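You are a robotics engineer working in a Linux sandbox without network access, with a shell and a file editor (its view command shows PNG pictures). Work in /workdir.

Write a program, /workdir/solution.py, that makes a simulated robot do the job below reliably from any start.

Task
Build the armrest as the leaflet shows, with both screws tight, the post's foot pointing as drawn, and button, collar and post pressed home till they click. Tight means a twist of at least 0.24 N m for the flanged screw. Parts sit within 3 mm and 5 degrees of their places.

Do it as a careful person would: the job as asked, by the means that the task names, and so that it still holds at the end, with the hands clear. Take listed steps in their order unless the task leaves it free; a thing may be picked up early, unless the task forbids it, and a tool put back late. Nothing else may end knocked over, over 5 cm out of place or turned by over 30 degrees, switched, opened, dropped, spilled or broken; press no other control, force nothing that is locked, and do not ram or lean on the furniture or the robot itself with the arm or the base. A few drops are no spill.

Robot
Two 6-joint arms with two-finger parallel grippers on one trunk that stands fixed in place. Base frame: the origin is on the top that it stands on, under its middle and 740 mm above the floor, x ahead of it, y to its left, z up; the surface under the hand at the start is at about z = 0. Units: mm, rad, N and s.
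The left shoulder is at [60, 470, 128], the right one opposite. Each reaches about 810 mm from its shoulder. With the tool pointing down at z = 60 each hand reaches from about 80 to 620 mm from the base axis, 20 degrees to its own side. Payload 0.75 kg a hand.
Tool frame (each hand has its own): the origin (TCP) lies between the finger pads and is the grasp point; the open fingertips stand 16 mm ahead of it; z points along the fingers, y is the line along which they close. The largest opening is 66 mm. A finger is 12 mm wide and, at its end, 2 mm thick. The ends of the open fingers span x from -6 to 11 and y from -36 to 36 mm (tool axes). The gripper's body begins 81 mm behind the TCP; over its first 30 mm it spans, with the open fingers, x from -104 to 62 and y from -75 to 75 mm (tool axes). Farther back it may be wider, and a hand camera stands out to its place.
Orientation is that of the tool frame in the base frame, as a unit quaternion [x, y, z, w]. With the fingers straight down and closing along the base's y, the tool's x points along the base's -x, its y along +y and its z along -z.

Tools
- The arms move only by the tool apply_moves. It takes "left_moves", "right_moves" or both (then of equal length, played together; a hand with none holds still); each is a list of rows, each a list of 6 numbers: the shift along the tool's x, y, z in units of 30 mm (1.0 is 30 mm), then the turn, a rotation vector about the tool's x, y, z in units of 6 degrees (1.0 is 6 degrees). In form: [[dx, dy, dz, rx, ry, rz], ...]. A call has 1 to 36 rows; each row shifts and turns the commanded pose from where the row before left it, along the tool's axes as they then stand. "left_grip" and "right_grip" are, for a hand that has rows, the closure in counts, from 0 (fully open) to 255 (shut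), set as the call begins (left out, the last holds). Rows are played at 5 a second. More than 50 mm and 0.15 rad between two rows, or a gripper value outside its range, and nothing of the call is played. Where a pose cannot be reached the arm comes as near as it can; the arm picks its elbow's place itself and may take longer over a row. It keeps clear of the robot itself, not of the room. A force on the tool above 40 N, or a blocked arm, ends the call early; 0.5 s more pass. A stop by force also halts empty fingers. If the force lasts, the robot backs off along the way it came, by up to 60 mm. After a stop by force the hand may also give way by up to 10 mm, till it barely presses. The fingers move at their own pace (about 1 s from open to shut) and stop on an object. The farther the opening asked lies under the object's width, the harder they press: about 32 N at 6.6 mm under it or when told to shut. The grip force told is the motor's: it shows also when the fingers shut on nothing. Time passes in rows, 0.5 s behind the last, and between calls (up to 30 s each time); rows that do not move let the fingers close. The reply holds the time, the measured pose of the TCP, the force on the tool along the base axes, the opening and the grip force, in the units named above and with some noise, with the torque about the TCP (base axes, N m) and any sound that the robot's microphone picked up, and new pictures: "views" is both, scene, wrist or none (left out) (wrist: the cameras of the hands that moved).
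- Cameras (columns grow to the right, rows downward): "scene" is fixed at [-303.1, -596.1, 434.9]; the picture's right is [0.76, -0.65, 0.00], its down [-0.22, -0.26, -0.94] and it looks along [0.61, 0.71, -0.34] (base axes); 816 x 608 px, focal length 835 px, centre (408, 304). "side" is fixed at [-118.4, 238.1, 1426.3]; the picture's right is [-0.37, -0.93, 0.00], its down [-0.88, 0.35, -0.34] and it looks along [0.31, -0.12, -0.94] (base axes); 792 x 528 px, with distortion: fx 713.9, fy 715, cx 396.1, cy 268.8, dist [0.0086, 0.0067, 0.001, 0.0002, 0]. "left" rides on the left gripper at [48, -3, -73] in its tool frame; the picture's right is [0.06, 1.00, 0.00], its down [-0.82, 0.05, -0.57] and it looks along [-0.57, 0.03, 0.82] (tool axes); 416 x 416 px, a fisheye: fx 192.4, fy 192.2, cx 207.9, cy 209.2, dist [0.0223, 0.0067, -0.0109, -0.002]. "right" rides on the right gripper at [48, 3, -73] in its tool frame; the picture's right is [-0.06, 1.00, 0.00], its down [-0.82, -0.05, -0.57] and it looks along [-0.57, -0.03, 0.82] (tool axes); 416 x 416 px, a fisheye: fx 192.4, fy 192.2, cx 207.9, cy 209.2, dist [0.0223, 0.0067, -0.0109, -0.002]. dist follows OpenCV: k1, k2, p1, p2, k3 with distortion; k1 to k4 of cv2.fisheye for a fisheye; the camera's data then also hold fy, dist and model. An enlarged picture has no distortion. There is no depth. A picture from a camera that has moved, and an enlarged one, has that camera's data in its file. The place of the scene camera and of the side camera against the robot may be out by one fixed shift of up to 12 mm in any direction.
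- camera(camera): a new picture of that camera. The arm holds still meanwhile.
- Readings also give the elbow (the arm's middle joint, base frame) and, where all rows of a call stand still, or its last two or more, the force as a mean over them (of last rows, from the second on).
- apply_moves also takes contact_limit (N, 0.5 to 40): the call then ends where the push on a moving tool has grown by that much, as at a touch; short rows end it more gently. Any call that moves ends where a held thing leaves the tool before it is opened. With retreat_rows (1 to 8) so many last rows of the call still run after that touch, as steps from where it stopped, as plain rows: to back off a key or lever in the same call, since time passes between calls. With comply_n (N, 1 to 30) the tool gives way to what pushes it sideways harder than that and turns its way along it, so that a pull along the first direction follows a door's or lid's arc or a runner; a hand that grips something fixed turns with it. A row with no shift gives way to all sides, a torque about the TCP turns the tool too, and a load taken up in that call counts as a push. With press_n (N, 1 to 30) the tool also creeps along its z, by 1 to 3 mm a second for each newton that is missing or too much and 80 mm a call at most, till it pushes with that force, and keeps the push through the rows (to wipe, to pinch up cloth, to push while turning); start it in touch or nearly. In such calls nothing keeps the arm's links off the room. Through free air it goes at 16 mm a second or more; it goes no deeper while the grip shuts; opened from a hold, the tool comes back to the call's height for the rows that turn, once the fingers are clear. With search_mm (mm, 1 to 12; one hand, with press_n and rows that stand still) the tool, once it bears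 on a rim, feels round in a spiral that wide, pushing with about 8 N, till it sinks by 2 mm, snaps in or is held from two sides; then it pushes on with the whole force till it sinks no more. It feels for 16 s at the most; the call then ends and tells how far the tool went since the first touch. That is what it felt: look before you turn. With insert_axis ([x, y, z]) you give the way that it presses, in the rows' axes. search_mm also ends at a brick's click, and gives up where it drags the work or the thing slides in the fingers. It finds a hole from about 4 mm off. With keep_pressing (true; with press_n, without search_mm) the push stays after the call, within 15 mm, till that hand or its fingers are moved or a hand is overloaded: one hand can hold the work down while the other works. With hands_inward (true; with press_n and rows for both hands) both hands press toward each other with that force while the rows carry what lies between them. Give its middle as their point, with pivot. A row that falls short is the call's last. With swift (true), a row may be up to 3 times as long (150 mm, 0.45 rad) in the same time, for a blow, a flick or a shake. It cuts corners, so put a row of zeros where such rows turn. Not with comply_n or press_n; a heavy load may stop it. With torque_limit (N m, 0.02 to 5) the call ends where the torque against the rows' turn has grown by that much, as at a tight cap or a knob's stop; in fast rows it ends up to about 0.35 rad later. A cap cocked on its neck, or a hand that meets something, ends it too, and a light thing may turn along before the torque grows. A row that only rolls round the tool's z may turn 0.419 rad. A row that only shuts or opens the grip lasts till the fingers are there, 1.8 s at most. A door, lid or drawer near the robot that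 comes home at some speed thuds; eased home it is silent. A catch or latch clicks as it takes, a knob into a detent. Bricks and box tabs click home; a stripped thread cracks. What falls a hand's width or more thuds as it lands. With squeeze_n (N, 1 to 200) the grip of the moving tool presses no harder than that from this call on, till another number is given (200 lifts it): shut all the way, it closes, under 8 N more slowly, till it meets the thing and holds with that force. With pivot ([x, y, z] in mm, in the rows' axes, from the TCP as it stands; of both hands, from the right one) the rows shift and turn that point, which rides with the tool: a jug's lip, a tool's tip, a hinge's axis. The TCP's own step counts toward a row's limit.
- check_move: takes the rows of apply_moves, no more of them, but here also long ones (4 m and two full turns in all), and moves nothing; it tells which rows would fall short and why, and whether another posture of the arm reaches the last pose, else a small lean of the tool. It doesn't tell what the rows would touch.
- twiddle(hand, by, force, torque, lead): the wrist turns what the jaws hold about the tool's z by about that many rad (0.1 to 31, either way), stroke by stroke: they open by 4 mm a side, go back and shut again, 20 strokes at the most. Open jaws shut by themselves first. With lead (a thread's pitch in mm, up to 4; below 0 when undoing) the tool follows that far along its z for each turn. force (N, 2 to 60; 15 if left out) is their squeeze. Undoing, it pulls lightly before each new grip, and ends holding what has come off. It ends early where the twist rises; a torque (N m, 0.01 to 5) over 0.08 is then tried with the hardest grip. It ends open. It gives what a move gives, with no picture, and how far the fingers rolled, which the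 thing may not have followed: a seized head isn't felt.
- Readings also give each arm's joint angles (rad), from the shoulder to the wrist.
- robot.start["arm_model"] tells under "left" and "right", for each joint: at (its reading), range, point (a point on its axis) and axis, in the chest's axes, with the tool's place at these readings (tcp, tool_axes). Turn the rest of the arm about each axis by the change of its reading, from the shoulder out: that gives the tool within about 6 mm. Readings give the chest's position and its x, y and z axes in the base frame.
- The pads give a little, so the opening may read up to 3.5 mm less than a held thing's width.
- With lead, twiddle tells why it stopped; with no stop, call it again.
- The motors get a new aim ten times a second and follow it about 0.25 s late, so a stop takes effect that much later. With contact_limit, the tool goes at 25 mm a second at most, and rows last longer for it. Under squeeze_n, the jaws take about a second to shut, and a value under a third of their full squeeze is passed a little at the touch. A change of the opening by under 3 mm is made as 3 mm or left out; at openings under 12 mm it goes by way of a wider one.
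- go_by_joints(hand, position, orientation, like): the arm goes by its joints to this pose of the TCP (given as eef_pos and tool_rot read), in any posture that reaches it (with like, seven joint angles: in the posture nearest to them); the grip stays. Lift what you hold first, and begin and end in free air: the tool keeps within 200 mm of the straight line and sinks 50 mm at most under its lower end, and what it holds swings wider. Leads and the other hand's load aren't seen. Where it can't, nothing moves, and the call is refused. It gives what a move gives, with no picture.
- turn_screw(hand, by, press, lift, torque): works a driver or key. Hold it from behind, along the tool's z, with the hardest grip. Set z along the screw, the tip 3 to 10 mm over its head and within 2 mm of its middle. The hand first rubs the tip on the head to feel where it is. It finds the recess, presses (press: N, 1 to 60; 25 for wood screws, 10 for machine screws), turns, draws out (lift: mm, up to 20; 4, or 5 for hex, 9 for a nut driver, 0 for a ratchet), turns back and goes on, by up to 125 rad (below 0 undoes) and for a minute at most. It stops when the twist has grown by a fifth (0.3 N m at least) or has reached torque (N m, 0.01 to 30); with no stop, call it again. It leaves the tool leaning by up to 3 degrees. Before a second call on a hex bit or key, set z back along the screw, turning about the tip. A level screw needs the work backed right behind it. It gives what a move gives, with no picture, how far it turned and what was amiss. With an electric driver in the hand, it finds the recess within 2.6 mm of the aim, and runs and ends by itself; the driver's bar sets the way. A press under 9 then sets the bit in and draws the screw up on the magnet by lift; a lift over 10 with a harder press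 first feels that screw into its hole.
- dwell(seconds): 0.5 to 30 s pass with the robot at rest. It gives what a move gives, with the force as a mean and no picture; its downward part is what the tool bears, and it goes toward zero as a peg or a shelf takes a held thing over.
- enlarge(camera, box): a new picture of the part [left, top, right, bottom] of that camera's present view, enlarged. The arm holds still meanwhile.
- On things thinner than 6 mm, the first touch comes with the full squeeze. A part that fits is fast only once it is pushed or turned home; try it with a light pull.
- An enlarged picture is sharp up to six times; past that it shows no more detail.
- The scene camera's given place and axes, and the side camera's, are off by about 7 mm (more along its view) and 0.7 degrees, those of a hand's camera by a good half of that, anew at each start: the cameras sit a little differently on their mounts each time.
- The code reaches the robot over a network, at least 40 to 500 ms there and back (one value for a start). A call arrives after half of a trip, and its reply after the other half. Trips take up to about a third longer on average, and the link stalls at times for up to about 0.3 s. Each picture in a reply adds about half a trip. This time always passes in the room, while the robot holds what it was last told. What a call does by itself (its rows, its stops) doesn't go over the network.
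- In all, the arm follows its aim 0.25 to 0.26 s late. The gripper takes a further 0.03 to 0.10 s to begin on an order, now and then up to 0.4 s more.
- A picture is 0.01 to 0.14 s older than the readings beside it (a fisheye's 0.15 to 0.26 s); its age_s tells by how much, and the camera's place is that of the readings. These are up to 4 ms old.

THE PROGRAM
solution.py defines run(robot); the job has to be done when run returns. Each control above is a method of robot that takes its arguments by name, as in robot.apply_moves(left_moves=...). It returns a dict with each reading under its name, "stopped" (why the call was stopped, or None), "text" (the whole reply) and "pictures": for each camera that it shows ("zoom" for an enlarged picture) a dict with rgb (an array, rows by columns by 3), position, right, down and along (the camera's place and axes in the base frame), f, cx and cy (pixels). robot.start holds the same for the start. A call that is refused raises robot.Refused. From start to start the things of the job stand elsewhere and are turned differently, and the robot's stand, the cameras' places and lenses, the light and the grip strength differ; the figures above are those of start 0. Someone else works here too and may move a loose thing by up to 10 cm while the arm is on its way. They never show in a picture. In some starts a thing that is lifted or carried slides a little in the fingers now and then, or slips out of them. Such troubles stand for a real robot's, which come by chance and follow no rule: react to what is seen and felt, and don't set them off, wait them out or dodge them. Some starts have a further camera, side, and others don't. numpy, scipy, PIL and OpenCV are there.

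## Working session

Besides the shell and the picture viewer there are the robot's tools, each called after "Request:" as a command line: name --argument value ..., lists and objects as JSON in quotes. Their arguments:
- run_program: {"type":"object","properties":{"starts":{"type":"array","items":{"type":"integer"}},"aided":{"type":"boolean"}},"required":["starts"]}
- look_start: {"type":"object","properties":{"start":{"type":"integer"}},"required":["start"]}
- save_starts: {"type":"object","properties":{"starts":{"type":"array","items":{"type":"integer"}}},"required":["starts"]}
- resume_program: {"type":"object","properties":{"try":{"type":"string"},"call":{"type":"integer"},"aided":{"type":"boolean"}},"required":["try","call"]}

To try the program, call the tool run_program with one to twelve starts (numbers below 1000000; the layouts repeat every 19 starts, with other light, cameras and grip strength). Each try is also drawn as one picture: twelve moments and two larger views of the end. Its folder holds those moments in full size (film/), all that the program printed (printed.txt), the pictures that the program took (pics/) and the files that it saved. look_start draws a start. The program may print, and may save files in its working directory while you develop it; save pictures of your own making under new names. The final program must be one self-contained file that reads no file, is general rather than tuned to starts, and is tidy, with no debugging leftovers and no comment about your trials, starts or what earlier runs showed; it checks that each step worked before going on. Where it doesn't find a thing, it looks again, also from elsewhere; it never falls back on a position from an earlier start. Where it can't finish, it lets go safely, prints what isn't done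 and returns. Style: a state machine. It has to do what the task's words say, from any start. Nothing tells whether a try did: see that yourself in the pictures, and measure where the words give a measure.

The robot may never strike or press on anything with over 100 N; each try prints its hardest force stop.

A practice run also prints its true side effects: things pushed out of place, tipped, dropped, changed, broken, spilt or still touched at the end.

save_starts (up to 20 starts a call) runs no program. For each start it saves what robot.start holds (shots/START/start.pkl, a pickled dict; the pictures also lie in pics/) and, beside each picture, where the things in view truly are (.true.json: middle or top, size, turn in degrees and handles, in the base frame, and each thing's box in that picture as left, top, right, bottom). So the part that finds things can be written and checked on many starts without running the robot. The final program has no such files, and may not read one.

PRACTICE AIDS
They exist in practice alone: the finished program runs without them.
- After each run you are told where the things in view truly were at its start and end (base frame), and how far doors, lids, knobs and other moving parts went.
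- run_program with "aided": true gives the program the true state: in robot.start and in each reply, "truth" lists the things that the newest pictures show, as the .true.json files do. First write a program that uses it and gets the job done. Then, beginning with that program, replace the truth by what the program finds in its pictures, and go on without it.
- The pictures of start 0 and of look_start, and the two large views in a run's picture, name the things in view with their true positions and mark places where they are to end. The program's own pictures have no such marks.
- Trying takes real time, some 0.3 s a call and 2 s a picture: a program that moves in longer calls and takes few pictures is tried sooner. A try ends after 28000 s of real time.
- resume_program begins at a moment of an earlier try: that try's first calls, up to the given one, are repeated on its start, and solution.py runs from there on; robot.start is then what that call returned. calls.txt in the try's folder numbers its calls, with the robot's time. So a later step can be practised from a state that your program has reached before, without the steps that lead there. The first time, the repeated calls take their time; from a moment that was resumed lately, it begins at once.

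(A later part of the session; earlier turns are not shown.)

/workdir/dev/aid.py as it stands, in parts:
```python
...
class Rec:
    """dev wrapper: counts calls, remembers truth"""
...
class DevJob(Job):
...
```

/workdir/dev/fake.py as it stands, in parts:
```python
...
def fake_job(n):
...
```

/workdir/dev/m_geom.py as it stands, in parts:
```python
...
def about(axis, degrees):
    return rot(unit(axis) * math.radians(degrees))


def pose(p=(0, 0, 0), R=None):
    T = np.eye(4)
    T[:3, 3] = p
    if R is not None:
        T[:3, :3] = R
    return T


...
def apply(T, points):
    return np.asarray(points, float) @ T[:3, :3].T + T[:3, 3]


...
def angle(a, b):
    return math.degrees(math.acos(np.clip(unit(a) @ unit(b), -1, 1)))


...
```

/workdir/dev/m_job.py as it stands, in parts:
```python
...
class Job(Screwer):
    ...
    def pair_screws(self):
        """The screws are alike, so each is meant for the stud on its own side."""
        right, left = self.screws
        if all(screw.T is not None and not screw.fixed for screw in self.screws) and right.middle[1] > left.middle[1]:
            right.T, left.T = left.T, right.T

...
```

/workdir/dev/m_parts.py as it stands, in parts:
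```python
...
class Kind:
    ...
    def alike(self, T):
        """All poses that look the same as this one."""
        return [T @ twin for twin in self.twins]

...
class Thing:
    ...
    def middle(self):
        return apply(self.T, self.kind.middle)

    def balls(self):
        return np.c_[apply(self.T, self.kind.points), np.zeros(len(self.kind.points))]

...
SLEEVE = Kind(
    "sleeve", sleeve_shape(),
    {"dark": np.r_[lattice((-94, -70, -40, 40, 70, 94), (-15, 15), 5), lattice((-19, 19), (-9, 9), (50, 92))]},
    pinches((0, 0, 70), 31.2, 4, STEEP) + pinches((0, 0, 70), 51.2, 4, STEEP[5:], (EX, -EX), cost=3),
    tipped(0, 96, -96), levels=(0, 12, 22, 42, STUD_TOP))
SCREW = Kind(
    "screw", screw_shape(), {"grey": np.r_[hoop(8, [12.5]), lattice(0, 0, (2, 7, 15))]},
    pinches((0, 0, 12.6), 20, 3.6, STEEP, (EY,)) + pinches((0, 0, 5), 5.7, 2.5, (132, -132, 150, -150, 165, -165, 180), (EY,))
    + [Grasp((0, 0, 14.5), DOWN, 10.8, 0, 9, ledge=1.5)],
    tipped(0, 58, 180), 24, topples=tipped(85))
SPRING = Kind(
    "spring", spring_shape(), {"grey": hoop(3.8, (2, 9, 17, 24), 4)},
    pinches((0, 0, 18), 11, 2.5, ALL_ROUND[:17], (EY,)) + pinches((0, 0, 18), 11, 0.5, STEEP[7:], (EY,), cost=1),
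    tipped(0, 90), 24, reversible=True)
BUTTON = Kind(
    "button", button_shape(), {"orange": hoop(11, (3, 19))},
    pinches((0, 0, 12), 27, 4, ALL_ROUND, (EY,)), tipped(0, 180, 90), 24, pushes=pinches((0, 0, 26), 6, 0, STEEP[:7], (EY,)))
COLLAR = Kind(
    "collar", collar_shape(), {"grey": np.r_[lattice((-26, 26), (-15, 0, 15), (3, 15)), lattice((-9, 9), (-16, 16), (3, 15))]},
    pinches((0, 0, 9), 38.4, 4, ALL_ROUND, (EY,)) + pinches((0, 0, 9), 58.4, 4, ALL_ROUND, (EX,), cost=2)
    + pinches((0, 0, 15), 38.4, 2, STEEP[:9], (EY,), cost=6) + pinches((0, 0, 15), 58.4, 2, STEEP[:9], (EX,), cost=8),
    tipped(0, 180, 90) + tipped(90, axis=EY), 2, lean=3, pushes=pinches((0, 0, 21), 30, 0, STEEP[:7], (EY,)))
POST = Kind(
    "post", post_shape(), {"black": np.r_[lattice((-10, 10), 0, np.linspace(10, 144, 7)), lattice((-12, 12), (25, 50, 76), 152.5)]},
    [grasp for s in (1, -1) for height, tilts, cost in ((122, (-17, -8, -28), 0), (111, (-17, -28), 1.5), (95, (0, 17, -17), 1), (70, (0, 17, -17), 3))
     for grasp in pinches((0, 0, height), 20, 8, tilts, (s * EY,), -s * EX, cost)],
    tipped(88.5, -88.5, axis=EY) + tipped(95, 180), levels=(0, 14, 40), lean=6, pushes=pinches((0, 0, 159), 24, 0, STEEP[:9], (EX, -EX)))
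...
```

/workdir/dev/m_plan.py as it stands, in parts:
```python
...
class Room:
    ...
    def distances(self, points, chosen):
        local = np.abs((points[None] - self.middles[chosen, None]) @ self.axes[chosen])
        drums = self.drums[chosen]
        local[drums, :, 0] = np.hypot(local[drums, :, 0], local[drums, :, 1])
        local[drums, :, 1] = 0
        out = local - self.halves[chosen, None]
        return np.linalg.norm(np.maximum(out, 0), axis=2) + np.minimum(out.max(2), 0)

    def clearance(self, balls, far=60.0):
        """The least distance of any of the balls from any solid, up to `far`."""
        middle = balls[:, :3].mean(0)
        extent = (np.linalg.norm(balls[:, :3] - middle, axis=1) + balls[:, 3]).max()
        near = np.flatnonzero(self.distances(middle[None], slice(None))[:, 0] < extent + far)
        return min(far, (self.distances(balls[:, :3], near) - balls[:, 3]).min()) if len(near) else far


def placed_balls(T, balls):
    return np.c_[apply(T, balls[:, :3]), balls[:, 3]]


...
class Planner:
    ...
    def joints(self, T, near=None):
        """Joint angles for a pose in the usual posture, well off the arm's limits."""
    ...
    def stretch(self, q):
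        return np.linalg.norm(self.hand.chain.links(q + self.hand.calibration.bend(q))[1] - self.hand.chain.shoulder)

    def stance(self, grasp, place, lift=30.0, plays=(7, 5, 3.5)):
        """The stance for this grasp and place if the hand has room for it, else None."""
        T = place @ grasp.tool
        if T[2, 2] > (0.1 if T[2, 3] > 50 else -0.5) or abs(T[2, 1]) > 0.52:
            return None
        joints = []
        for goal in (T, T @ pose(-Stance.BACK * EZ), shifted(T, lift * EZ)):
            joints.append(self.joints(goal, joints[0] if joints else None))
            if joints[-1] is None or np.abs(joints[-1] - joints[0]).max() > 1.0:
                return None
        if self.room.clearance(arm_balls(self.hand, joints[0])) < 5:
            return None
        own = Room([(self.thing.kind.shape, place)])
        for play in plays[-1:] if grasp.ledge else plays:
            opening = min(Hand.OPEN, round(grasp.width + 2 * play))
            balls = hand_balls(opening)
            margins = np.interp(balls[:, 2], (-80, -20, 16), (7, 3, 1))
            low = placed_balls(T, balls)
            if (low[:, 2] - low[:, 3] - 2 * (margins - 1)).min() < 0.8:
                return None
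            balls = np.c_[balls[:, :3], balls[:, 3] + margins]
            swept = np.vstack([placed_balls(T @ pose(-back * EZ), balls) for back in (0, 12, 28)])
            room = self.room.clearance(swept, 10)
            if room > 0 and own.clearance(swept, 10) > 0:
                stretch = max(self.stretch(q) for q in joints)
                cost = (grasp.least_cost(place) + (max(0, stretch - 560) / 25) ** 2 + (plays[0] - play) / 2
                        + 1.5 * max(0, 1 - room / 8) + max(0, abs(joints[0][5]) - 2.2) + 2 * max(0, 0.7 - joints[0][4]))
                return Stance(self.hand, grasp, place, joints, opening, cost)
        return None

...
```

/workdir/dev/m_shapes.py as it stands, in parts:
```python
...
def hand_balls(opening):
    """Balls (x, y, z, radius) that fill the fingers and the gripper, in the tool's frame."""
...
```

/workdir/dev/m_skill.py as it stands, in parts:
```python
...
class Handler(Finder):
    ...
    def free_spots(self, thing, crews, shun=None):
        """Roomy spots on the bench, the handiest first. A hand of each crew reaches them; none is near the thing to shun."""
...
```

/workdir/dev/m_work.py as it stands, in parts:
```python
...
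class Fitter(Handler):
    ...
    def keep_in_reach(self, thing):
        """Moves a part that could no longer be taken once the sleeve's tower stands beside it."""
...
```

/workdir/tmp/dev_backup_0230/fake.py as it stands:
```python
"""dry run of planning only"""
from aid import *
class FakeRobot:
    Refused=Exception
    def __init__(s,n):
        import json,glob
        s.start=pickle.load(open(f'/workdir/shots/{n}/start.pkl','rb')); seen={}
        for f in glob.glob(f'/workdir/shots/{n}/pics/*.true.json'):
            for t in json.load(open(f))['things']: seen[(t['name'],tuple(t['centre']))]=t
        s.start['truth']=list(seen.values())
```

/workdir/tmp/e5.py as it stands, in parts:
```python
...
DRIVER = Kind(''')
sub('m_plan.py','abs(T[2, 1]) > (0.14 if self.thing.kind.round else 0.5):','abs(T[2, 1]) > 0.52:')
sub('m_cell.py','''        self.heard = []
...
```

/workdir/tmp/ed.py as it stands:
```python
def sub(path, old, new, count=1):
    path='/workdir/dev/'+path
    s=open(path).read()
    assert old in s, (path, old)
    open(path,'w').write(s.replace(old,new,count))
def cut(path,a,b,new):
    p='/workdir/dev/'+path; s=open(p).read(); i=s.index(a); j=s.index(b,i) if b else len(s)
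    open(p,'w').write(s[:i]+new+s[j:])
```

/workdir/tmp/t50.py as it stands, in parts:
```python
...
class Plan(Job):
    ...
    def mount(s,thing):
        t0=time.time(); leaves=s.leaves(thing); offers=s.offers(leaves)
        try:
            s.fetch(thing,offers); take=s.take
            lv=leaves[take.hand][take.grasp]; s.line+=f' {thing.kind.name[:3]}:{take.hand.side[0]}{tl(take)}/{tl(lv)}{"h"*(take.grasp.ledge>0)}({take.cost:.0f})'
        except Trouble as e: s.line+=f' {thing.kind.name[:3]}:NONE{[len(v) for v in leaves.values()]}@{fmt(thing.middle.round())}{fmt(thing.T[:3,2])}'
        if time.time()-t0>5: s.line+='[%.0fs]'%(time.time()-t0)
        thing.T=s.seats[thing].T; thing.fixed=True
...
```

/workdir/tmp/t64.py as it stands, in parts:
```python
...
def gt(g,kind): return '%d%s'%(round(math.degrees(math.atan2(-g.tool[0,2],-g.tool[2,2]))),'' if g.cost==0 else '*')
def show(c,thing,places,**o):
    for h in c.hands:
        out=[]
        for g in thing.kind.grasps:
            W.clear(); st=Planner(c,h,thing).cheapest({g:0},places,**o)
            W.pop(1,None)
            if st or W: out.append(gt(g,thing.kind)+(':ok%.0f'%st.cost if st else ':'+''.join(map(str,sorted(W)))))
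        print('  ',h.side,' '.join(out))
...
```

```bash
cd /workdir && sed -i 's/(132, -132, 150, -150, 165, -165, 180)/(130, -135, 150, -150, 165, -165, 180)/' dev/m_parts.py && cat > tmp/t66.py <<'E'
from t64 import *
print('1 tilt 2 joints 3 arm 4 bench 5 room')
c=fake_job(1); s=max(c.screws,key=lambda s:angle(s.T[:3,2],EZ))
for p in ((200,200,0),(200,-200,0)):
    print(p); show(c,s,SCREW.alike(pose(p)@SCREW.rests[2]))
    print(' topple'); show(c,s,[T for y in range(0,360,30) for T in SCREW.alike(pose(p,about(EZ,y))@SCREW.topples[0])],plays=c.SNUG)
c=fake_job(12); s=c.spring; c.screws[0].T=None; print('spring',fmt(s.middle),fmt(s.T[:3,2])); show(c,s,SPRING.alike(s.T))
print([ (t.kind.name,fmt(t.middle)) for t in c.things])
print([fmt(p[:2]) for p in c.free_spots(s,[c.hands[:1],c.hands[1:]])])
print([fmt(p[:2]) for p in c.free_spots(s,[c.hands[:1],c.hands[1:]],Thing(SLEEVE,c.pad.T@pose((0,0,42),about(EZ,-90))))])
c=fake_job(16); s=c.post
g=POST.grasps
for g in POST.grasps:
    T=s.T@g.tool
    if T[2,2]<0:
        pl=Planner(c,c.hands[1],s); q=pl.joints(T)
        b=placed_balls(T,hand_balls(27)); d=pl.room.distances(b[:,:3],slice(None))-b[:,3]; i,j=np.unravel_index(d.argmin(),d.shape)
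        print(g.point,fmt(T[:3,3]),fmt(T[:3,2]),q is not None,'%.1f'%d.min(),fmt(pl.room.middles[i]),fmt(b[j]))
E
cd tmp && python t66.py
```

```text
1 tilt 2 joints 3 arm 4 bench 5 room
(200, 200, 0)
   left 130:ok4 -135:ok3 150:ok1 -150:ok1 165:ok0 -165:ok0 180:ok0
   right 130:ok4 -135:25 150:2 -150:ok4 165:2 -165:2 180:2
 topple
   left 30:24 -30:24 40:ok3 -40:ok3 48:ok2 -48:ok2 60:ok1 -60:ok1 130:ok3 -135:ok4
   right 30:24 -30:24 40:ok4 -40:245 48:24 -48:ok4 60:24 -60:24 130:ok4 -135:ok4
(200, -200, 0)
   left 130:ok4 -135:25 150:2 -150:ok4 165:2 -165:2 180:2
   right 130:ok5 -135:ok3 150:ok1 -150:ok1 165:ok0 -165:ok0 180:ok0
 topple
   left 30:24 -30:24 40:ok4 -40:245 48:24 -48:ok4 60:24 -60:24 130:245 -135:ok5
   right 30:24 -30:24 40:ok4 -40:ok3 48:ok2 -48:ok2 60:ok1 -60:ok1 130:ok3 -135:ok4
spring [475.0 32.0 5.4] [1.00 -0.00 0.00]
   left 30:2 -30:2 40:24 -40:24 48:24 -48:24 60:24 -60:24 75:245 -75:245 90:24 -90:24 40*:245 -40*:24 48*:245 -48*:245 60*:245 -60*:245
   right 30:2 -30:2 40:24 -40:24 48:24 -48:24 60:24 -60:24 75:24 -75:24 90:24 -90:24 40*:245 -40*:24 48*:245 -48*:245 60*:245 -60*:245Traceback (most recent call last):
  File "/workdir/tmp/t66.py", line 8, in <module>
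    print([ (t.kind.name,fmt(t.middle)) for t in c.things])
                             ^^^^^^^^
  File "/workdir/dev/m_parts.py", line 81, in middle
    return apply(self.T, self.kind.middle)
  File "/workdir/dev/m_geom.py", line 54, in apply
    return np.asarray(points, float) @ T[:3, :3].T + T[:3, 3]
                                       ~^^^^^^^^
TypeError: 'NoneType' object is not subscriptable
```

```bash
cd /workdir && cat > tmp/t66.py <<'E'
from t64 import *
def detail(c,s,hand,places,opening):
    pl=Planner(c,hand,s)
    for g in s.kind.grasps:
      for place in places:
        T=place@g.tool
        if T[2,2]<-0.5 and abs(T[2,1])<0.3:
            q=pl.joints(T)
            if q is None: continue
            b=placed_balls(T,hand_balls(opening)); d=pl.room.distances(b[:,:3],slice(None))-b[:,3]; i,j=np.unravel_index(d.argmin(),d.shape)
            print(gt(g,s.kind),fmt(T[:3,3]),fmt(T[:3,2]),'%.2f'%T[2,1],'%.0f'%pl.stretch(q),'%.1f'%d.min(),fmt(pl.room.middles[i]),fmt(b[j]),'low %.1f'%(b[:,2]-b[:,3]).min())
if __name__=='__main__':
    c=fake_job(12); s=c.spring; c.screws[0].T=None
    print([ (t.kind.name,fmt(t.middle)) for t in c.things if t.T is not None])
    detail(c,s,c.hands[0],SPRING.alike(s.T),18)
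    print([fmt(p[:2]) for p in c.free_spots(s,[c.hands[:1],c.hands[1:]])])
    print([fmt(p[:2]) for p in c.free_spots(s,[c.hands[:1],c.hands[1:]],Thing(SLEEVE,c.pad.T@pose((0,0,42),about(EZ,-90))))])
    c=fake_job(16); s=c.post
    detail(c,s,c.hands[1],[s.T],27)
E
cd tmp && python t66.py
```

```text
[('stand', '[0.00 0.00 0.00]'), ('pad', '[395.0 -15.0 44.0]'), ('leaflet', '[649.8 85.5 131.4]'), ('plate', '[385.0 190.0 24.0]'), ('screwdriver', '[315.0 -358.1 15.5]'), ('sleeve', '[278.0 370.0 50.0]'), ('post', '[473.8 -205.9 21.0]'), ('screw', '[286.0 275.0 8.0]'), ('spring', '[475.0 32.0 5.4]'), ('button', '[541.0 -282.0 11.0]'), ('collar', '[124.0 -84.0 8.5]')]
40 [461.8 29.1 16.3] [0.77 0.17 -0.62] 0.26 536 -26.2 [395.0 -15.0 25.0] [366.5 26.3 26.8 15.0] low -2.5
40 [461.8 32.0 16.7] [0.77 0.00 -0.64] 0.00 504 -25.5 [395.0 -15.0 25.0] [366.5 32.0 27.5 15.0] low -0.0
40 [461.8 34.9 16.3] [0.77 -0.17 -0.62] -0.26 473 -26.2 [395.0 -15.0 25.0] [366.5 37.7 26.8 15.0] low -2.5
-40 [457.5 30.4 11.3] [0.77 0.17 -0.62] -0.26 532 -18.4 [395.0 -15.0 25.0] [401.0 5.3 25.1 5.5] low -2.6
-40 [457.5 32.0 11.5] [0.77 -0.00 -0.64] -0.00 502 -16.4 [395.0 -15.0 25.0] [412.6 63.5 23.3 5.1] low -1.4
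-40 [457.5 33.6 11.3] [0.77 -0.17 -0.62] 0.26 472 -18.4 [395.0 -15.0 25.0] [401.0 58.7 25.1 5.5] low -2.6
48 [463.5 28.8 17.3] [0.67 0.19 -0.72] 0.26 551 -17.6 [395.0 -15.0 25.0] [418.3 -5.7 24.4 5.1] low -2.3
48 [463.5 32.0 17.7] [0.67 0.00 -0.74] 0.00 516 -11.3 [395.0 -15.0 25.0] [370.6 32.0 41.7 15.0] low 0.2
48 [463.5 35.2 17.3] [0.67 -0.19 -0.72] -0.26 481 -17.6 [395.0 -15.0 25.0] [418.3 69.7 24.4 5.1] low -2.3
-48 [458.4 30.0 12.9] [0.67 0.19 -0.72] -0.26 548 -18.1 [395.0 -15.0 25.0] [415.6 6.1 25.1 5.1] low -2.3
-48 [458.4 32.0 13.2] [0.67 0.00 -0.74] -0.00 513 -15.2 [395.0 -15.0 25.0] [426.5 4.9 24.8 4.2] low 0.2
-48 [458.4 34.0 12.9] [0.67 -0.19 -0.72] 0.26 478 -18.1 [395.0 -15.0 25.0] [415.6 57.9 25.1 5.1] low -2.3
60 [466.2 28.5 18.3] [0.50 0.22 -0.84] 0.26 578 -8.9 [395.0 -15.0 25.0] [425.3 -8.3 34.2 5.1] low -1.7
60 [466.2 32.0 18.8] [0.50 0.00 -0.87] 0.00 538 -3.0 [445.3 55.0 19.9] [451.5 46.2 21.9 2.6] low 0.8
60 [466.2 35.5 18.3] [0.50 -0.22 -0.84] -0.26 499 -8.9 [395.0 -15.0 25.0] [425.3 72.3 34.2 5.1] low -1.7
-60 [460.3 29.4 15.1] [0.50 0.22 -0.84] -0.26 573 -10.7 [395.0 -15.0 25.0] [422.2 -7.9 32.5 5.1] low -1.8
-60 [460.3 32.0 15.4] [0.50 0.00 -0.87] -0.00 535 -8.8 [395.0 -15.0 25.0] [431.5 4.9 33.4 4.2] low 0.7
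-60 [460.3 34.6 15.1] [0.50 -0.22 -0.84] 0.26 496 -10.7 [395.0 -15.0 25.0] [422.2 71.9 32.5 5.1] low -1.8
75 [469.8 32.0 19.3] [0.26 0.00 -0.97] 0.00 572 1.0 [395.0 -15.0 5.9] [461.3 17.2 13.9 1.5] low 1.7
75 [469.8 35.6 18.8] [0.26 -0.25 -0.93] -0.26 531 -2.2 [445.3 55.0 19.9] [453.0 61.7 27.6 3.3] low -0.8
-75 [463.2 32.0 17.6] [0.26 0.00 -0.97] -0.00 568 -3.1 [445.3 55.0 19.9] [451.4 46.2 24.7 2.6] low 1.7
-75 [463.2 35.1 17.1] [0.26 -0.25 -0.93] 0.26 527 -5.3 [445.3 55.0 19.9] [446.3 61.3 25.8 3.3] low -0.9
90 [476.6 35.5 18.4] [-0.00 -0.26 -0.97] 0.26 572 8.6 [395.0 -15.0 5.9] [469.3 52.8 16.9 2.0] low 0.3
90 [473.4 35.5 18.4] [0.00 -0.26 -0.97] -0.26 570 2.3 [395.0 -15.0 5.9] [463.8 49.1 11.7 1.5] low 0.3
-90 [483.4 35.5 18.4] [-0.00 -0.26 -0.97] -0.26 577 12.0 [395.0 -15.0 5.9] [473.1 52.8 16.9 2.0] low 0.3
-90 [466.6 35.5 18.4] [0.00 -0.26 -0.97] 0.26 565 -0.3 [395.0 -15.0 5.9] [461.2 49.1 11.7 1.5] low 0.3
40* [460.3 28.7 17.5] [0.77 0.17 -0.62] 0.26 535 -25.0 [395.0 -15.0 25.0] [365.0 25.9 28.0 15.0] low -1.3
40* [460.3 32.0 18.0] [0.77 0.00 -0.64] 0.00 503 -24.2 [395.0 -15.0 25.0] [365.0 32.0 28.8 15.0] low 1.3
40* [460.3 35.3 17.5] [0.77 -0.17 -0.62] -0.26 472 -25.0 [395.0 -15.0 25.0] [365.0 38.1 28.0 15.0] low -1.3
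-40* [455.9 30.1 12.5] [0.77 0.17 -0.62] -0.26 532 -17.1 [395.0 -15.0 25.0] [399.5 5.0 26.3 5.5] low -1.3
-40* [455.9 32.0 12.8] [0.77 -0.00 -0.64] -0.00 501 -17.7 [395.0 -15.0 25.0] [411.0 63.5 24.6 5.1] low -0.1
-40* [455.9 33.9 12.5] [0.77 -0.17 -0.62] 0.26 470 -17.1 [395.0 -15.0 25.0] [399.5 59.0 26.3 5.5] low -1.3
48* [462.2 28.4 18.7] [0.67 0.19 -0.72] 0.26 551 -17.3 [395.0 -15.0 25.0] [417.0 -6.1 25.9 5.1] low -0.8
48* [462.2 32.0 19.2] [0.67 0.00 -0.74] 0.00 515 -9.8 [395.0 -15.0 25.0] [369.2 32.0 43.2 15.0] low 1.7
48* [462.2 35.6 18.7] [0.67 -0.19 -0.72] -0.26 480 -17.3 [395.0 -15.0 25.0] [417.0 70.1 25.9 5.1] low -0.8
-48* [457.1 29.6 14.3] [0.67 0.19 -0.72] -0.26 547 -16.7 [395.0 -15.0 25.0] [414.3 -5.5 23.5 5.1] low -0.9
-48* [457.1 32.0 14.6] [0.67 0.00 -0.74] -0.00 512 -15.9 [395.0 -15.0 25.0] [425.2 4.9 26.3 4.2] low 1.6
-48* [457.1 34.4 14.3] [0.67 -0.19 -0.72] 0.26 478 -16.7 [395.0 -15.0 25.0] [414.3 69.5 23.5 5.1] low -0.9
60* [465.2 28.1 20.0] [0.50 0.22 -0.84] 0.26 578 -7.3 [395.0 -15.0 25.0] [424.3 -8.8 35.9 5.1] low -0.1
60* [465.2 32.0 20.5] [0.50 0.00 -0.87] 0.00 538 -4.0 [445.3 55.0 19.9] [450.5 46.2 23.6 2.6] low 2.5
60* [465.2 35.9 20.0] [0.50 -0.22 -0.84] -0.26 498 -7.3 [395.0 -15.0 25.0] [424.3 72.8 35.9 5.1] low -0.1
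-60* [459.3 29.0 16.7] [0.50 0.22 -0.84] -0.26 573 -11.2 [395.0 -15.0 25.0] [430.5 -1.8 27.1 4.2] low -0.1
-60* [459.3 32.0 17.1] [0.50 0.00 -0.87] -0.00 534 -8.5 [445.3 55.0 19.9] [446.0 46.2 21.0 2.6] low 2.5
-60* [459.3 35.0 16.7] [0.50 -0.22 -0.84] 0.26 495 -11.2 [395.0 -15.0 25.0] [430.5 56.9 29.5 4.2] low -0.1
['[230.0 90.0]', '[215.0 30.0]', '[215.0 -30.0]', '[290.0 60.0]']
['[230.0 90.0]', '[215.0 30.0]', '[215.0 -30.0]']
62 [474.0 -18.8 32.6] [-0.18 0.43 -0.89] 0.16 586 1.7 [647.5 75.0 49.8] [548.8 -77.4 99.8 17.0] low 12.5
62* [473.1 -7.8 32.3] [-0.18 0.43 -0.89] 0.16 592 2.6 [647.5 75.0 49.8] [547.9 -66.5 99.4 17.0] low 12.1
```

```bash
cd /workdir && cat > tmp/e1.py <<'E'
from ed import *
sub('m_plan.py','''            low = placed_balls(T, balls)
            if (low[:, 2] - low[:, 3] - 2 * (margins - 1)).min() < 0.8:
                return None
''','''            low = (apply(T, balls[:, :3])[:, 2] - balls[:, 3] - 2 * (margins - 1)).min()
            if low < 0:
                continue
''')
sub('m_plan.py','''                        + 1.5 * max(0, 1 - room / 8) + max(0, abs(joints[0][5]) - 2.2) + 2 * max(0, 0.7 - joints[0][4]))''',
'''                        + 1.5 * max(0, 1 - room / 8) + 2 * max(0, 1.5 - low) + max(0, abs(joints[0][5]) - 2.2)
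                        + 2 * max(0, 0.7 - joints[0][4]))''')
E
cd tmp && python e1.py && cd .. && cat > tmp/t67.py <<'E'
"""random placements of one small part"""
from t50 import *
rng=np.random.default_rng(int(sys.argv[1]))
for it in range(int(sys.argv[2])):
    n=rng.integers(19); c=fake_job(n); c.__class__=Plan; c.line=f'{n:2d}'
    parts=[*c.screws,c.spring,c.button,c.collar]; th=parts[rng.integers(5)]; k=th.kind
    rest=k.rests[0 if rng.random()<0.6 or k in (BUTTON,COLLAR) else rng.integers(1,len(k.rests))]
    room=Planner(c,c.hands[0],th).room
    while True:
        p=vec(rng.uniform(120,620),rng.uniform(-340,290),0)
        if min(np.linalg.norm((p-h.chain.shoulder)[:2]) for h in c.hands)>645 or np.linalg.norm(p)<130: continue
        th.T=pose(p,about(EZ,rng.uniform(0,360)*(not k.round or abs(rest[2,2])<0.99)))@rest
        if room.clearance(th.balls())>0.1: break
    c.line+=f' {k.name[:3]} {fmt((p-c.jig[:3,3])[:2].round())} jig {fmt(c.jig[:2,3])} tilt {angle(th.T[:3,2],EZ):.0f} cl {room.clearance(th.balls()):.0f}:'
    c.pair_screws(); 
    if k is SCREW: th=min(c.screws,key=lambda s:np.linalg.norm(s.middle[:2]-p[:2]))
    try: c.keep_in_reach(th)
    except Trouble as e: c.line+=' ARR'
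    for part in c.seats:
        if part is th: break
        part.T,part.fixed=c.seats[part].T,True
    c.mount(th)
    if 'NONE' in c.line or '<' in c.line: print(c.line,flush=True)
E
cd tmp; (python t50.py 0 1 12 15 10 > o0.txt 2>&1 ; timeout 480 python t67.py 1 110 >> o0.txt 2>&1 & timeout 540 python t67.py 2 130 > o1.txt 2>&1; wait); cat o0.txt o1.txt | cut -c1-260
```

```text
 1 <scr l0/0 z5 to [185.0 60.0] tilt 180> A[11s] pla:l10/10(2) sle:l10/10(1) scr:r0/0(1) <scr l50/45 z5 to [230.0 165.0] tilt 85> scr:l38/20(5) drv:1 spr:r10/10(2) but:r20/20(2) col:r30/30(23) <pos l28/16 z122 to [215.0 165.0] tilt 88> pos:r7/82(19)
12 <scr r20/20 z13 to [365.0 -225.0] tilt 0> A[11s] pla:l10/10(4) sle:l20/20(2) scr:r0/0(1) scr:l0/0(1) drv:1 <spr l15/0 z18 to [230.0 90.0] tilt 90> spr:r42/48(13) but:r10/10(1) col:r20/20(2) pos:r16/73(16)
15 A[8s] pla:l10/10(2) sle:l10/10(1) scr:r0/0(1) scr:l20/20(4) drv:1 <spr l0/0 z18 to [260.0 150.0] tilt 90> spr:l42/48(13) but:r10/10(1) col:r30/30(5) pos:r16/73(13)
10 A[6s] pla:l10/10(4) sle:l20/20(2) scr:r0/0h(27) scr:l0/0(1) drv:1 spr:r42/48(12) but:r40/40(10) col:r20/20(2) <pos r11/19 z95 to [140.0 -210.0] tilt 88> pos:r16/73(13)
 8 spr [-203.0 273.0] jig [395.0 -15.0] tilt 90 cl 60: <spr l42/48 z18 to [230.0 90.0] tilt 0> spr:r10/10(1)
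16 spr [152.0 -36.0] jig [345.0 35.0] tilt 90 cl 4: <pos l21/19 z95 to [440.0 405.0] tilt 88> spr:r30/60(14)
11 spr [119.0 -204.0] jig [395.0 -15.0] tilt 90 cl 5: <spr r0/0 z18 to [365.0 -255.0] tilt 90> spr:r42/48(12)[6s]
18 spr [168.0 91.0] jig [395.0 -15.0] tilt 90 cl 7: <spr l30/30 z18 to [230.0 90.0] tilt 90> spr:r42/48(13)
13 spr [112.0 173.0] jig [395.0 -15.0] tilt 0 cl 16: <spr l0/0 z18 to [230.0 90.0] tilt 0> spr:r10/10(1)
 2 scr [72.0 4.0] jig [395.0 -15.0] tilt 0 cl 0: ARR scr:NONE[0, 14]@[467.0 -11.0 8.0][0.00 0.00 1.00]
15 scr [-84.0 -58.0] jig [395.0 35.0] tilt 180 cl 9: <scr r45/52 z5 to [230.0 135.0] tilt 85> scr:l38/20(5)
 0 scr [155.0 -358.0] jig [345.0 35.0] tilt 180 cl 4: <scr r50/45 z5 to [485.0 -375.0] tilt 85> scr:r38/20(5)
 2 scr [156.0 136.0] jig [395.0 -15.0] tilt 180 cl 22: <scr l45/50 z5 to [455.0 270.0] tilt 85> scr:l38/20(5)
11 scr [-20.0 -234.0] jig [395.0 -15.0] tilt 180 cl 45: <scr r45/52 z5 to [365.0 -255.0] tilt 85> scr:r28/30(5)
 6 but [128.0 199.0] jig [395.0 -15.0] tilt 0 cl 23: <but l0/0 z12 to [230.0 90.0] tilt 0> but:r10/10(1)
 2 but [131.0 292.0] jig [395.0 -15.0] tilt 0 cl 57: <but l0/0 z12 to [230.0 90.0] tilt 0> but:r10/10(1)
13 scr [-87.0 -37.0] jig [395.0 -15.0] tilt 180 cl 8: <scr l50/47 z5 to [185.0 -60.0] tilt 85> scr:r28/30(6)
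10 scr [41.0 293.0] jig [395.0 -15.0] tilt 180 cl 42: <scr l50/45 z5 to [440.0 285.0] tilt 85> scr:l38/20(5)
18 spr [6.0 246.0] jig [395.0 -15.0] tilt 0 cl 11: <spr l0/0 z18 to [230.0 90.0] tilt 0> spr:r10/10(1)
12 scr [-224.0 5.0] jig [395.0 -15.0] tilt 180 cl 58: <scr r50/45 z5 to [185.0 -150.0] tilt 85> scr:r28/30(5)
 0 scr [-103.0 -189.0] jig [345.0 35.0] tilt 180 cl 49: <scr r45/52 z5 to [245.0 -165.0] tilt 85> scr:r38/20(5)
 9 scr [-76.0 -181.0] jig [345.0 85.0] tilt 180 cl 28: <scr r50/47 z5 to [170.0 105.0] tilt 85> scr:l21/40(10)
 6 scr [-182.0 196.0] jig [395.0 -15.0] tilt 180 cl 60: <scr l45/52 z5 to [215.0 165.0] tilt 85> scr:l38/20(5)
10 scr [161.0 -154.0] jig [395.0 -15.0] tilt 180 cl 18: <scr r45/50 z5 to [470.0 -360.0] tilt 85> scr:r28/30(5)
17 scr [-220.0 -169.0] jig [345.0 35.0] tilt 180 cl 44: <scr r45/52 z5 to [230.0 -150.0] tilt 85> scr:r38/20(5)
 4 spr [-121.0 -259.0] jig [295.0 -15.0] tilt 90 cl 2: <scr r0/2 z160 to [395.0 -420.0] tilt 88> spr:r42/48(12)
10 spr [-23.0 266.0] jig [395.0 -15.0] tilt 90 cl 35: <spr l42/48 z18 to [230.0 90.0] tilt 0> spr:r10/10(1)[5s]
 1 spr [-22.0 233.0] jig [395.0 35.0] tilt 90 cl 5: ARR spr:NONE[6, 18]@[373.0 268.0 5.0][0.99 -0.15 0.00]
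 2 but [158.0 175.0] jig [395.0 -15.0] tilt 0 cl 16: <but l10/10 z12 to [230.0 90.0] tilt 0> but:r10/10(1)
11 but [-273.0 246.0] jig [395.0 -15.0] tilt 0 cl 60: <but l10/10 z12 to [230.0 90.0] tilt 0> but:r10/10(1)
11 spr [51.0 275.0] jig [395.0 -15.0] tilt 0 cl 40: <spr l0/0 z18 to [230.0 90.0] tilt 0> spr:r10/10(1)
 6 but [-269.0 237.0] jig [395.0 -15.0] tilt 0 cl 60: <but l0/0 z12 to [230.0 90.0] tilt 0> but:r10/10(1)
 3 col [137.0 -87.0] jig [395.0 35.0] tilt 0 cl 10: <col r20/20 z9 to [350.0 -195.0] tilt 0> col:r30/30(4)
17 spr [136.0 -27.0] jig [345.0 35.0] tilt 90 cl 34: <spr l15/15 z18 to [215.0 -135.0] tilt 90> spr:r42/48(12)[6s]
 9 scr [-53.0 -193.0] jig [345.0 85.0] tilt 180 cl 38: <scr r45/52 z5 to [155.0 165.0] tilt 85> scr:l38/20(6)
 5 scr [99.0 230.0] jig [395.0 -15.0] tilt 180 cl 8: <scr l50/45 z5 to [455.0 270.0] tilt 85> scr:l38/20(5)
 4 scr [-151.0 89.0] jig [295.0 -15.0] tilt 180 cl 34: <scr l50/45 z5 to [335.0 270.0] tilt 85> scr:l38/20(5)
 7 scr [140.0 -90.0] jig [395.0 -15.0] tilt 0 cl 14: <scr r10/10 z13 to [200.0 -150.0] tilt 0> scr:l20/20(4)
 5 but [-267.0 237.0] jig [395.0 -15.0] tilt 0 cl 60: <but l0/0 z12 to [230.0 90.0] tilt 0> but:r10/10(1)
 7 scr [-253.0 121.0] jig [395.0 -15.0] tilt 180 cl 60: <scr l50/47 z5 to [185.0 165.0] tilt 85> scr:l28/30(5)
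 9 spr [104.0 -46.0] jig [345.0 85.0] tilt 90 cl 15: <spr l0/15 z18 to [230.0 -105.0] tilt 90> spr:r42/48(12)[7s]
 0 scr [30.0 -230.0] jig [345.0 35.0] tilt 58 cl 1: ARR scr:NONE[3, 14]@[375.0 -195.0 7.0][0.82 -0.20 0.53]
 1 scr [72.0 89.0] jig [395.0 35.0] tilt 0 cl 0: <pos l28/16 z122 to [500.0 405.0] tilt 88> scr:l0/0(3)[7s]
11 scr [-162.0 76.0] jig [395.0 -15.0] tilt 180 cl 25: <scr l50/47 z5 to [185.0 -60.0] tilt 85> scr:r28/30(6)
 8 scr [-60.0 -200.0] jig [395.0 -15.0] tilt 58 cl 5: <pos r7/7 z122 to [140.0 -210.0] tilt 88> scr:r28/30(5)
 5 scr [-179.0 197.0] jig [395.0 -15.0] tilt 180 cl 60: <scr l45/52 z5 to [230.0 180.0] tilt 85> scr:l38/20(5)
 5 scr [-267.0 -301.0] jig [395.0 -15.0] tilt 180 cl 46: <scr r45/52 z5 to [245.0 -195.0] tilt 85> scr:r28/30(5)
 0 scr [176.0 -57.0] jig [345.0 35.0] tilt 180 cl 1: <scr r30/30 z5 to [245.0 -165.0] tilt 180> <scr r45/52 z5 to [170.0 195.0] tilt 85> scr:l38/20(5)
 6 spr [86.0 34.0] jig [395.0 -15.0] tilt 90 cl 8: <spr l15/0 z18 to [230.0 90.0] tilt 90> spr:r42/48(13)
 9 spr [153.0 131.0] jig [345.0 85.0] tilt 90 cl 18: <spr l15/0 z18 to [470.0 345.0] tilt 90> spr:l50/40(15)
 6 but [-20.0 162.0] jig [395.0 -15.0] tilt 0 cl 4: <but l0/0 z12 to [230.0 90.0] tilt 0> but:r10/10(1)
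```

```bash
cd /workdir && cat > solution.py <<'E'
import sys; sys.path.insert(0,'/workdir/dev')
from aid import *
def run(robot):
    DevJob(Rec(robot)).run()
E
cp solution.py tmp/devsol.py
```

```text
(no output)
```

Request:
run_program --starts '[2,6,0]' --aided true

```text
start 2: the program ran to its end; ended at 1157 s after 773 calls; force stops 0; side effects: none; picture: runs/049_start2/film.png
truly, at the start (base frame, mm): backing plate middle [385.0, 190.0, 24.0], turned 0.0 degrees; arm sleeve middle [447.0, 333.0, 50.0], turned 39.0 degrees; button spring middle [217.0, -179.0, 13.0], turned -179.0 degrees; flanged screw middle [517.0, 106.0, 9.0], turned 122.0 degrees; flanged screw middle [246.0, -75.0, 9.0], turned 45.0 degrees; height button middle [283.0, -167.0, 11.0], turned -50.0 degrees; guide collar middle [174.0, -11.0, 9.0], turned -44.0 degrees; arm post middle [496.0, -161.0, 30.0], turned 0.0 degrees; arm pad middle [395.0, -15.0, 31.0], turned -90.0 degrees; cross screwdriver middle [360.0, -314.0, 15.0], turned 15.0 degrees; leaflet middle [679.0, 25.0, 133.0], turned -90.0 degrees
truly, at the end (base frame, mm): backing plate middle [395.0, -15.0, 40.0], turned -90.0 degrees; arm sleeve middle [394.0, -14.0, 92.0], turned -90.0 degrees; button spring middle [394.0, -68.0, 64.0], turned -47.0 degrees; flanged screw middle [395.0, 70.0, 47.0], turned 172.0 degrees; flanged screw middle [394.0, -100.0, 47.0], turned 100.0 degrees; height button middle [394.0, -67.0, 70.0], turned -126.0 degrees; guide collar middle [394.0, -14.0, 139.0], turned -90.0 degrees; arm post middle [431.0, -14.0, 129.0], turned -90.0 degrees; cross screwdriver middle [357.0, -316.0, 13.0], turned 13.0 degrees; insulating tape middle [685.0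, 465.0, 10.0], turned -90.0 degrees
tightening the screws: the right hand was stopped: stopped in row 5 (right hand): the held thing left the tool; the commanded pose is now the measured one
The armrest is built.

start 6: the program ran to its end; ended at 1030 s after 716 calls; force stops 0; side effects: none; picture: runs/049_start6/film.png
truly, at the start (base frame, mm): backing plate middle [385.0, 190.0, 24.0], turned 0.0 degrees; arm sleeve middle [466.0, 344.0, 50.0], turned 16.0 degrees; button spring middle [536.0, -183.0, 13.0], turned -151.0 degrees; flanged screw middle [260.0, -254.0, 9.0], turned 17.0 degrees; flanged screw middle [308.0, -79.0, 6.0], turned -98.0 degrees; height button middle [253.0, -135.0, 11.0], turned -132.0 degrees; guide collar middle [523.0, -29.0, 9.0], turned -34.0 degrees; arm post middle [450.0, -253.0, 41.0], turned -139.0 degrees; arm pad middle [395.0, -15.0, 31.0], turned -90.0 degrees; cross screwdriver middle [375.0, -325.0, 15.0], turned -1.0 degrees; leaflet middle [679.0, 25.0, 133.0], turned -90.0 degrees
truly, at the end (base frame, mm): backing plate middle [395.0, -14.0, 40.0], turned -90.0 degrees; arm sleeve middle [394.0, -14.0, 92.0], turned -90.0 degrees; button spring middle [389.0, -49.0, 64.0], turned 31.0 degrees; flanged screw middle [395.0, -99.0, 47.0], turned 111.0 degrees; flanged screw middle [394.0, 71.0, 47.0], turned -142.0 degrees; height button middle [395.0, -67.0, 70.0], turned -116.0 degrees; guide collar middle [394.0, -14.0, 139.0], turned -91.0 degrees; arm post middle [396.0, -407.0, 48.0], turned 176.0 degrees; cross screwdriver middle [372.0, -315.0, 16.0], turned 1.0 degrees; insulating tape middle [685.0, 465.0, 10.0], turned -90.0 degrees
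tightening the screws: the screwdriver has swung in the fingers
pressing the post home: no hand can take the post as it lies
pressing the post home: no hand can take the post as it lies
pressing the post home: no hand can take the post as it lies
pressing the post home: no hand can take the post as it lies
pressing the post home: no hand can take the post as it lies
pressing the post home: no hand can take the post as it lies
pressing the post home: no hand can take the post as it lies
pressing the post home: no hand can take the post as it lies
Not done: pressing the post home

start 0: the program ran to its end; ended at 1075 s after 706 calls; force stops 0; side effects: none; picture: runs/049_start0/film.png
truly, at the start (base frame, mm): backing plate middle [335.0, 240.0, 24.0], turned 0.0 degrees; arm sleeve middle [313.0, 434.0, 50.0], turned 164.0 degrees; button spring middle [269.0, 114.0, 13.0], turned -168.0 degrees; flanged screw middle [470.0, 62.0, 9.0], turned 33.0 degrees; flanged screw middle [369.0, -191.0, 9.0], turned -156.0 degrees; height button middle [323.0, -183.0, 11.0], turned -7.0 degrees; guide collar middle [120.0, -142.0, 9.0], turned 159.0 degrees; arm post middle [483.0, -111.0, 24.0], turned 1.0 degrees; arm pad middle [345.0, 35.0, 31.0], turned -90.0 degrees; cross screwdriver middle [435.0, -284.0, 15.0], turned -24.0 degrees; leaflet middle [629.0, 75.0, 133.0], turned -90.0 degrees
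truly, at the end (base frame, mm): backing plate middle [344.0, 36.0, 40.0], turned -90.0 degrees; arm sleeve middle [345.0, 35.0, 92.0], turned -90.0 degrees; button spring middle [344.0, -17.0, 64.0], turned -69.0 degrees; flanged screw middle [345.0, 121.0, 47.0], turned 118.0 degrees; flanged screw middle [344.0, -49.0, 47.0], turned -145.0 degrees; height button middle [344.0, -18.0, 70.0], turned -81.0 degrees; guide collar middle [345.0, 35.0, 139.0], turned 90.0 degrees; arm post middle [381.0, 35.0, 129.0], turned -90.0 degrees; cross screwdriver middle [436.0, -280.0, 16.0], turned -21.0 degrees; insulating tape middle [635.0, 515.0, 10.0], turned -90.0 degrees; marker pen middle [655.0, -405.0, 9.0], turned -105.0 degrees; arm pad middle [345.0, 36.0, 31.0], turned -90.0 degrees
The armrest is built.
```

```bash
cd /workdir; for d in runs/049* runs/050* runs/051*; do echo $d; grep -E "TROUBLE|checkpoint|Error|\[[0-9]+ " $d/log.txt | cut -c1-200; done
```

```text
runs/049_start0
checkpoint 69 ARRANGE real 120 cpu 36
checkpoint 69 PLATE real 126 cpu 42
checkpoint 105 SLEEVE real 172 cpu 46
checkpoint 210 INSERT real 298 cpu 55
checkpoint 275 RUN_DOWN real 376 cpu 63
checkpoint 486 TIGHTEN real 830 cpu 67
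checkpoint 540 STOW real 915 cpu 73
checkpoint 556 SPRING real 936 cpu 75
checkpoint 586 BUTTON real 988 cpu 79
  [617 apply_moves] None snap
checkpoint 623 COLLAR real 1058 cpu 83
  [652 apply_moves] None snap
checkpoint 658 POST real 1120 cpu 87
  [699 apply_moves] None snap
checkpoint 705 CLEAR real 1216 cpu 90
checkpoint 706 DONE real 1220 cpu 90
runs/049_start2
checkpoint 60 ARRANGE real 99 cpu 29
checkpoint 60 PLATE real 106 cpu 35
checkpoint 101 SLEEVE real 156 cpu 40
checkpoint 156 INSERT real 221 cpu 45
checkpoint 223 RUN_DOWN real 302 cpu 54
checkpoint 487 TIGHTEN real 793 cpu 59
  [502 apply_moves] stopped in row 5 (right hand): the held thing left the tool; the commanded pose is now the measured one None
502 TROUBLE TIGHTEN m_hand.Stopped: the right hand was stopped: stopped in row 5 (right hand): the held thing left the tool; the commanded pose is now the measured one ['run', 'do_tighten', 'tighten',
checkpoint 589 STOW real 943 cpu 67
checkpoint 605 SPRING real 969 cpu 69
checkpoint 629 BUTTON real 1013 cpu 73
  [656 apply_moves] None snap
checkpoint 662 COLLAR real 1070 cpu 77
  [697 apply_moves] None snap
checkpoint 703 POST real 1137 cpu 81
  [766 apply_moves] None snap
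checkpoint 772 CLEAR real 1270 cpu 89
checkpoint 773 DONE real 1276 cpu 89
runs/049_start6
checkpoint 59 ARRANGE real 96 cpu 29
checkpoint 59 PLATE real 101 cpu 34
checkpoint 98 SLEEVE real 149 cpu 39
checkpoint 139 INSERT real 203 cpu 44
checkpoint 214 RUN_DOWN real 284 cpu 51
checkpoint 436 TIGHTEN real 742 cpu 55
459 TROUBLE TIGHTEN m_hand.Trouble: the screwdriver has swung in the fingers ['run', 'do_tighten', 'tighten', 'sight_tip']
checkpoint 532 STOW real 877 cpu 66
checkpoint 548 SPRING real 898 cpu 68
checkpoint 577 BUTTON real 934 cpu 73
  [608 apply_moves] None snap
checkpoint 614 COLLAR real 986 cpu 76
  [681 apply_moves] None snap
checkpoint 687 POST real 1116 cpu 81
699 TROUBLE POST m_hand.Trouble: no hand can take the post as it lies ['run', 'do_post', 'mount', 'set_in', 'fetch', 'rearrange']
701 TROUBLE POST m_hand.Trouble: no hand can take the post as it lies ['run', 'do_post', 'mount', 'set_in', 'fetch', 'rearrange']
703 TROUBLE POST m_hand.Trouble: no hand can take the post as it lies ['run', 'do_post', 'mount', 'set_in', 'fetch', 'rearrange']
705 TROUBLE POST m_hand.Trouble: no hand can take the post as it lies ['run', 'do_post', 'mount', 'set_in', 'fetch', 'rearrange']
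707 TROUBLE POST m_hand.Trouble: no hand can take the post as it lies ['run', 'do_post', 'mount', 'set_in', 'fetch', 'rearrange']
709 TROUBLE POST m_hand.Trouble: no hand can take the post as it lies ['run', 'do_post', 'mount', 'set_in', 'fetch', 'rearrange']
711 TROUBLE POST m_hand.Trouble: no hand can take the post as it lies ['run', 'do_post', 'mount', 'set_in', 'fetch', 'rearrange']
713 TROUBLE POST m_hand.Trouble: no hand can take the post as it lies ['run', 'do_post', 'mount', 'set_in', 'fetch', 'rearrange']
runs/050*
runs/051*grep: runs/050*/log.txt: No such file or directory
grep: runs/051*/log.txt: No such file or directory
```

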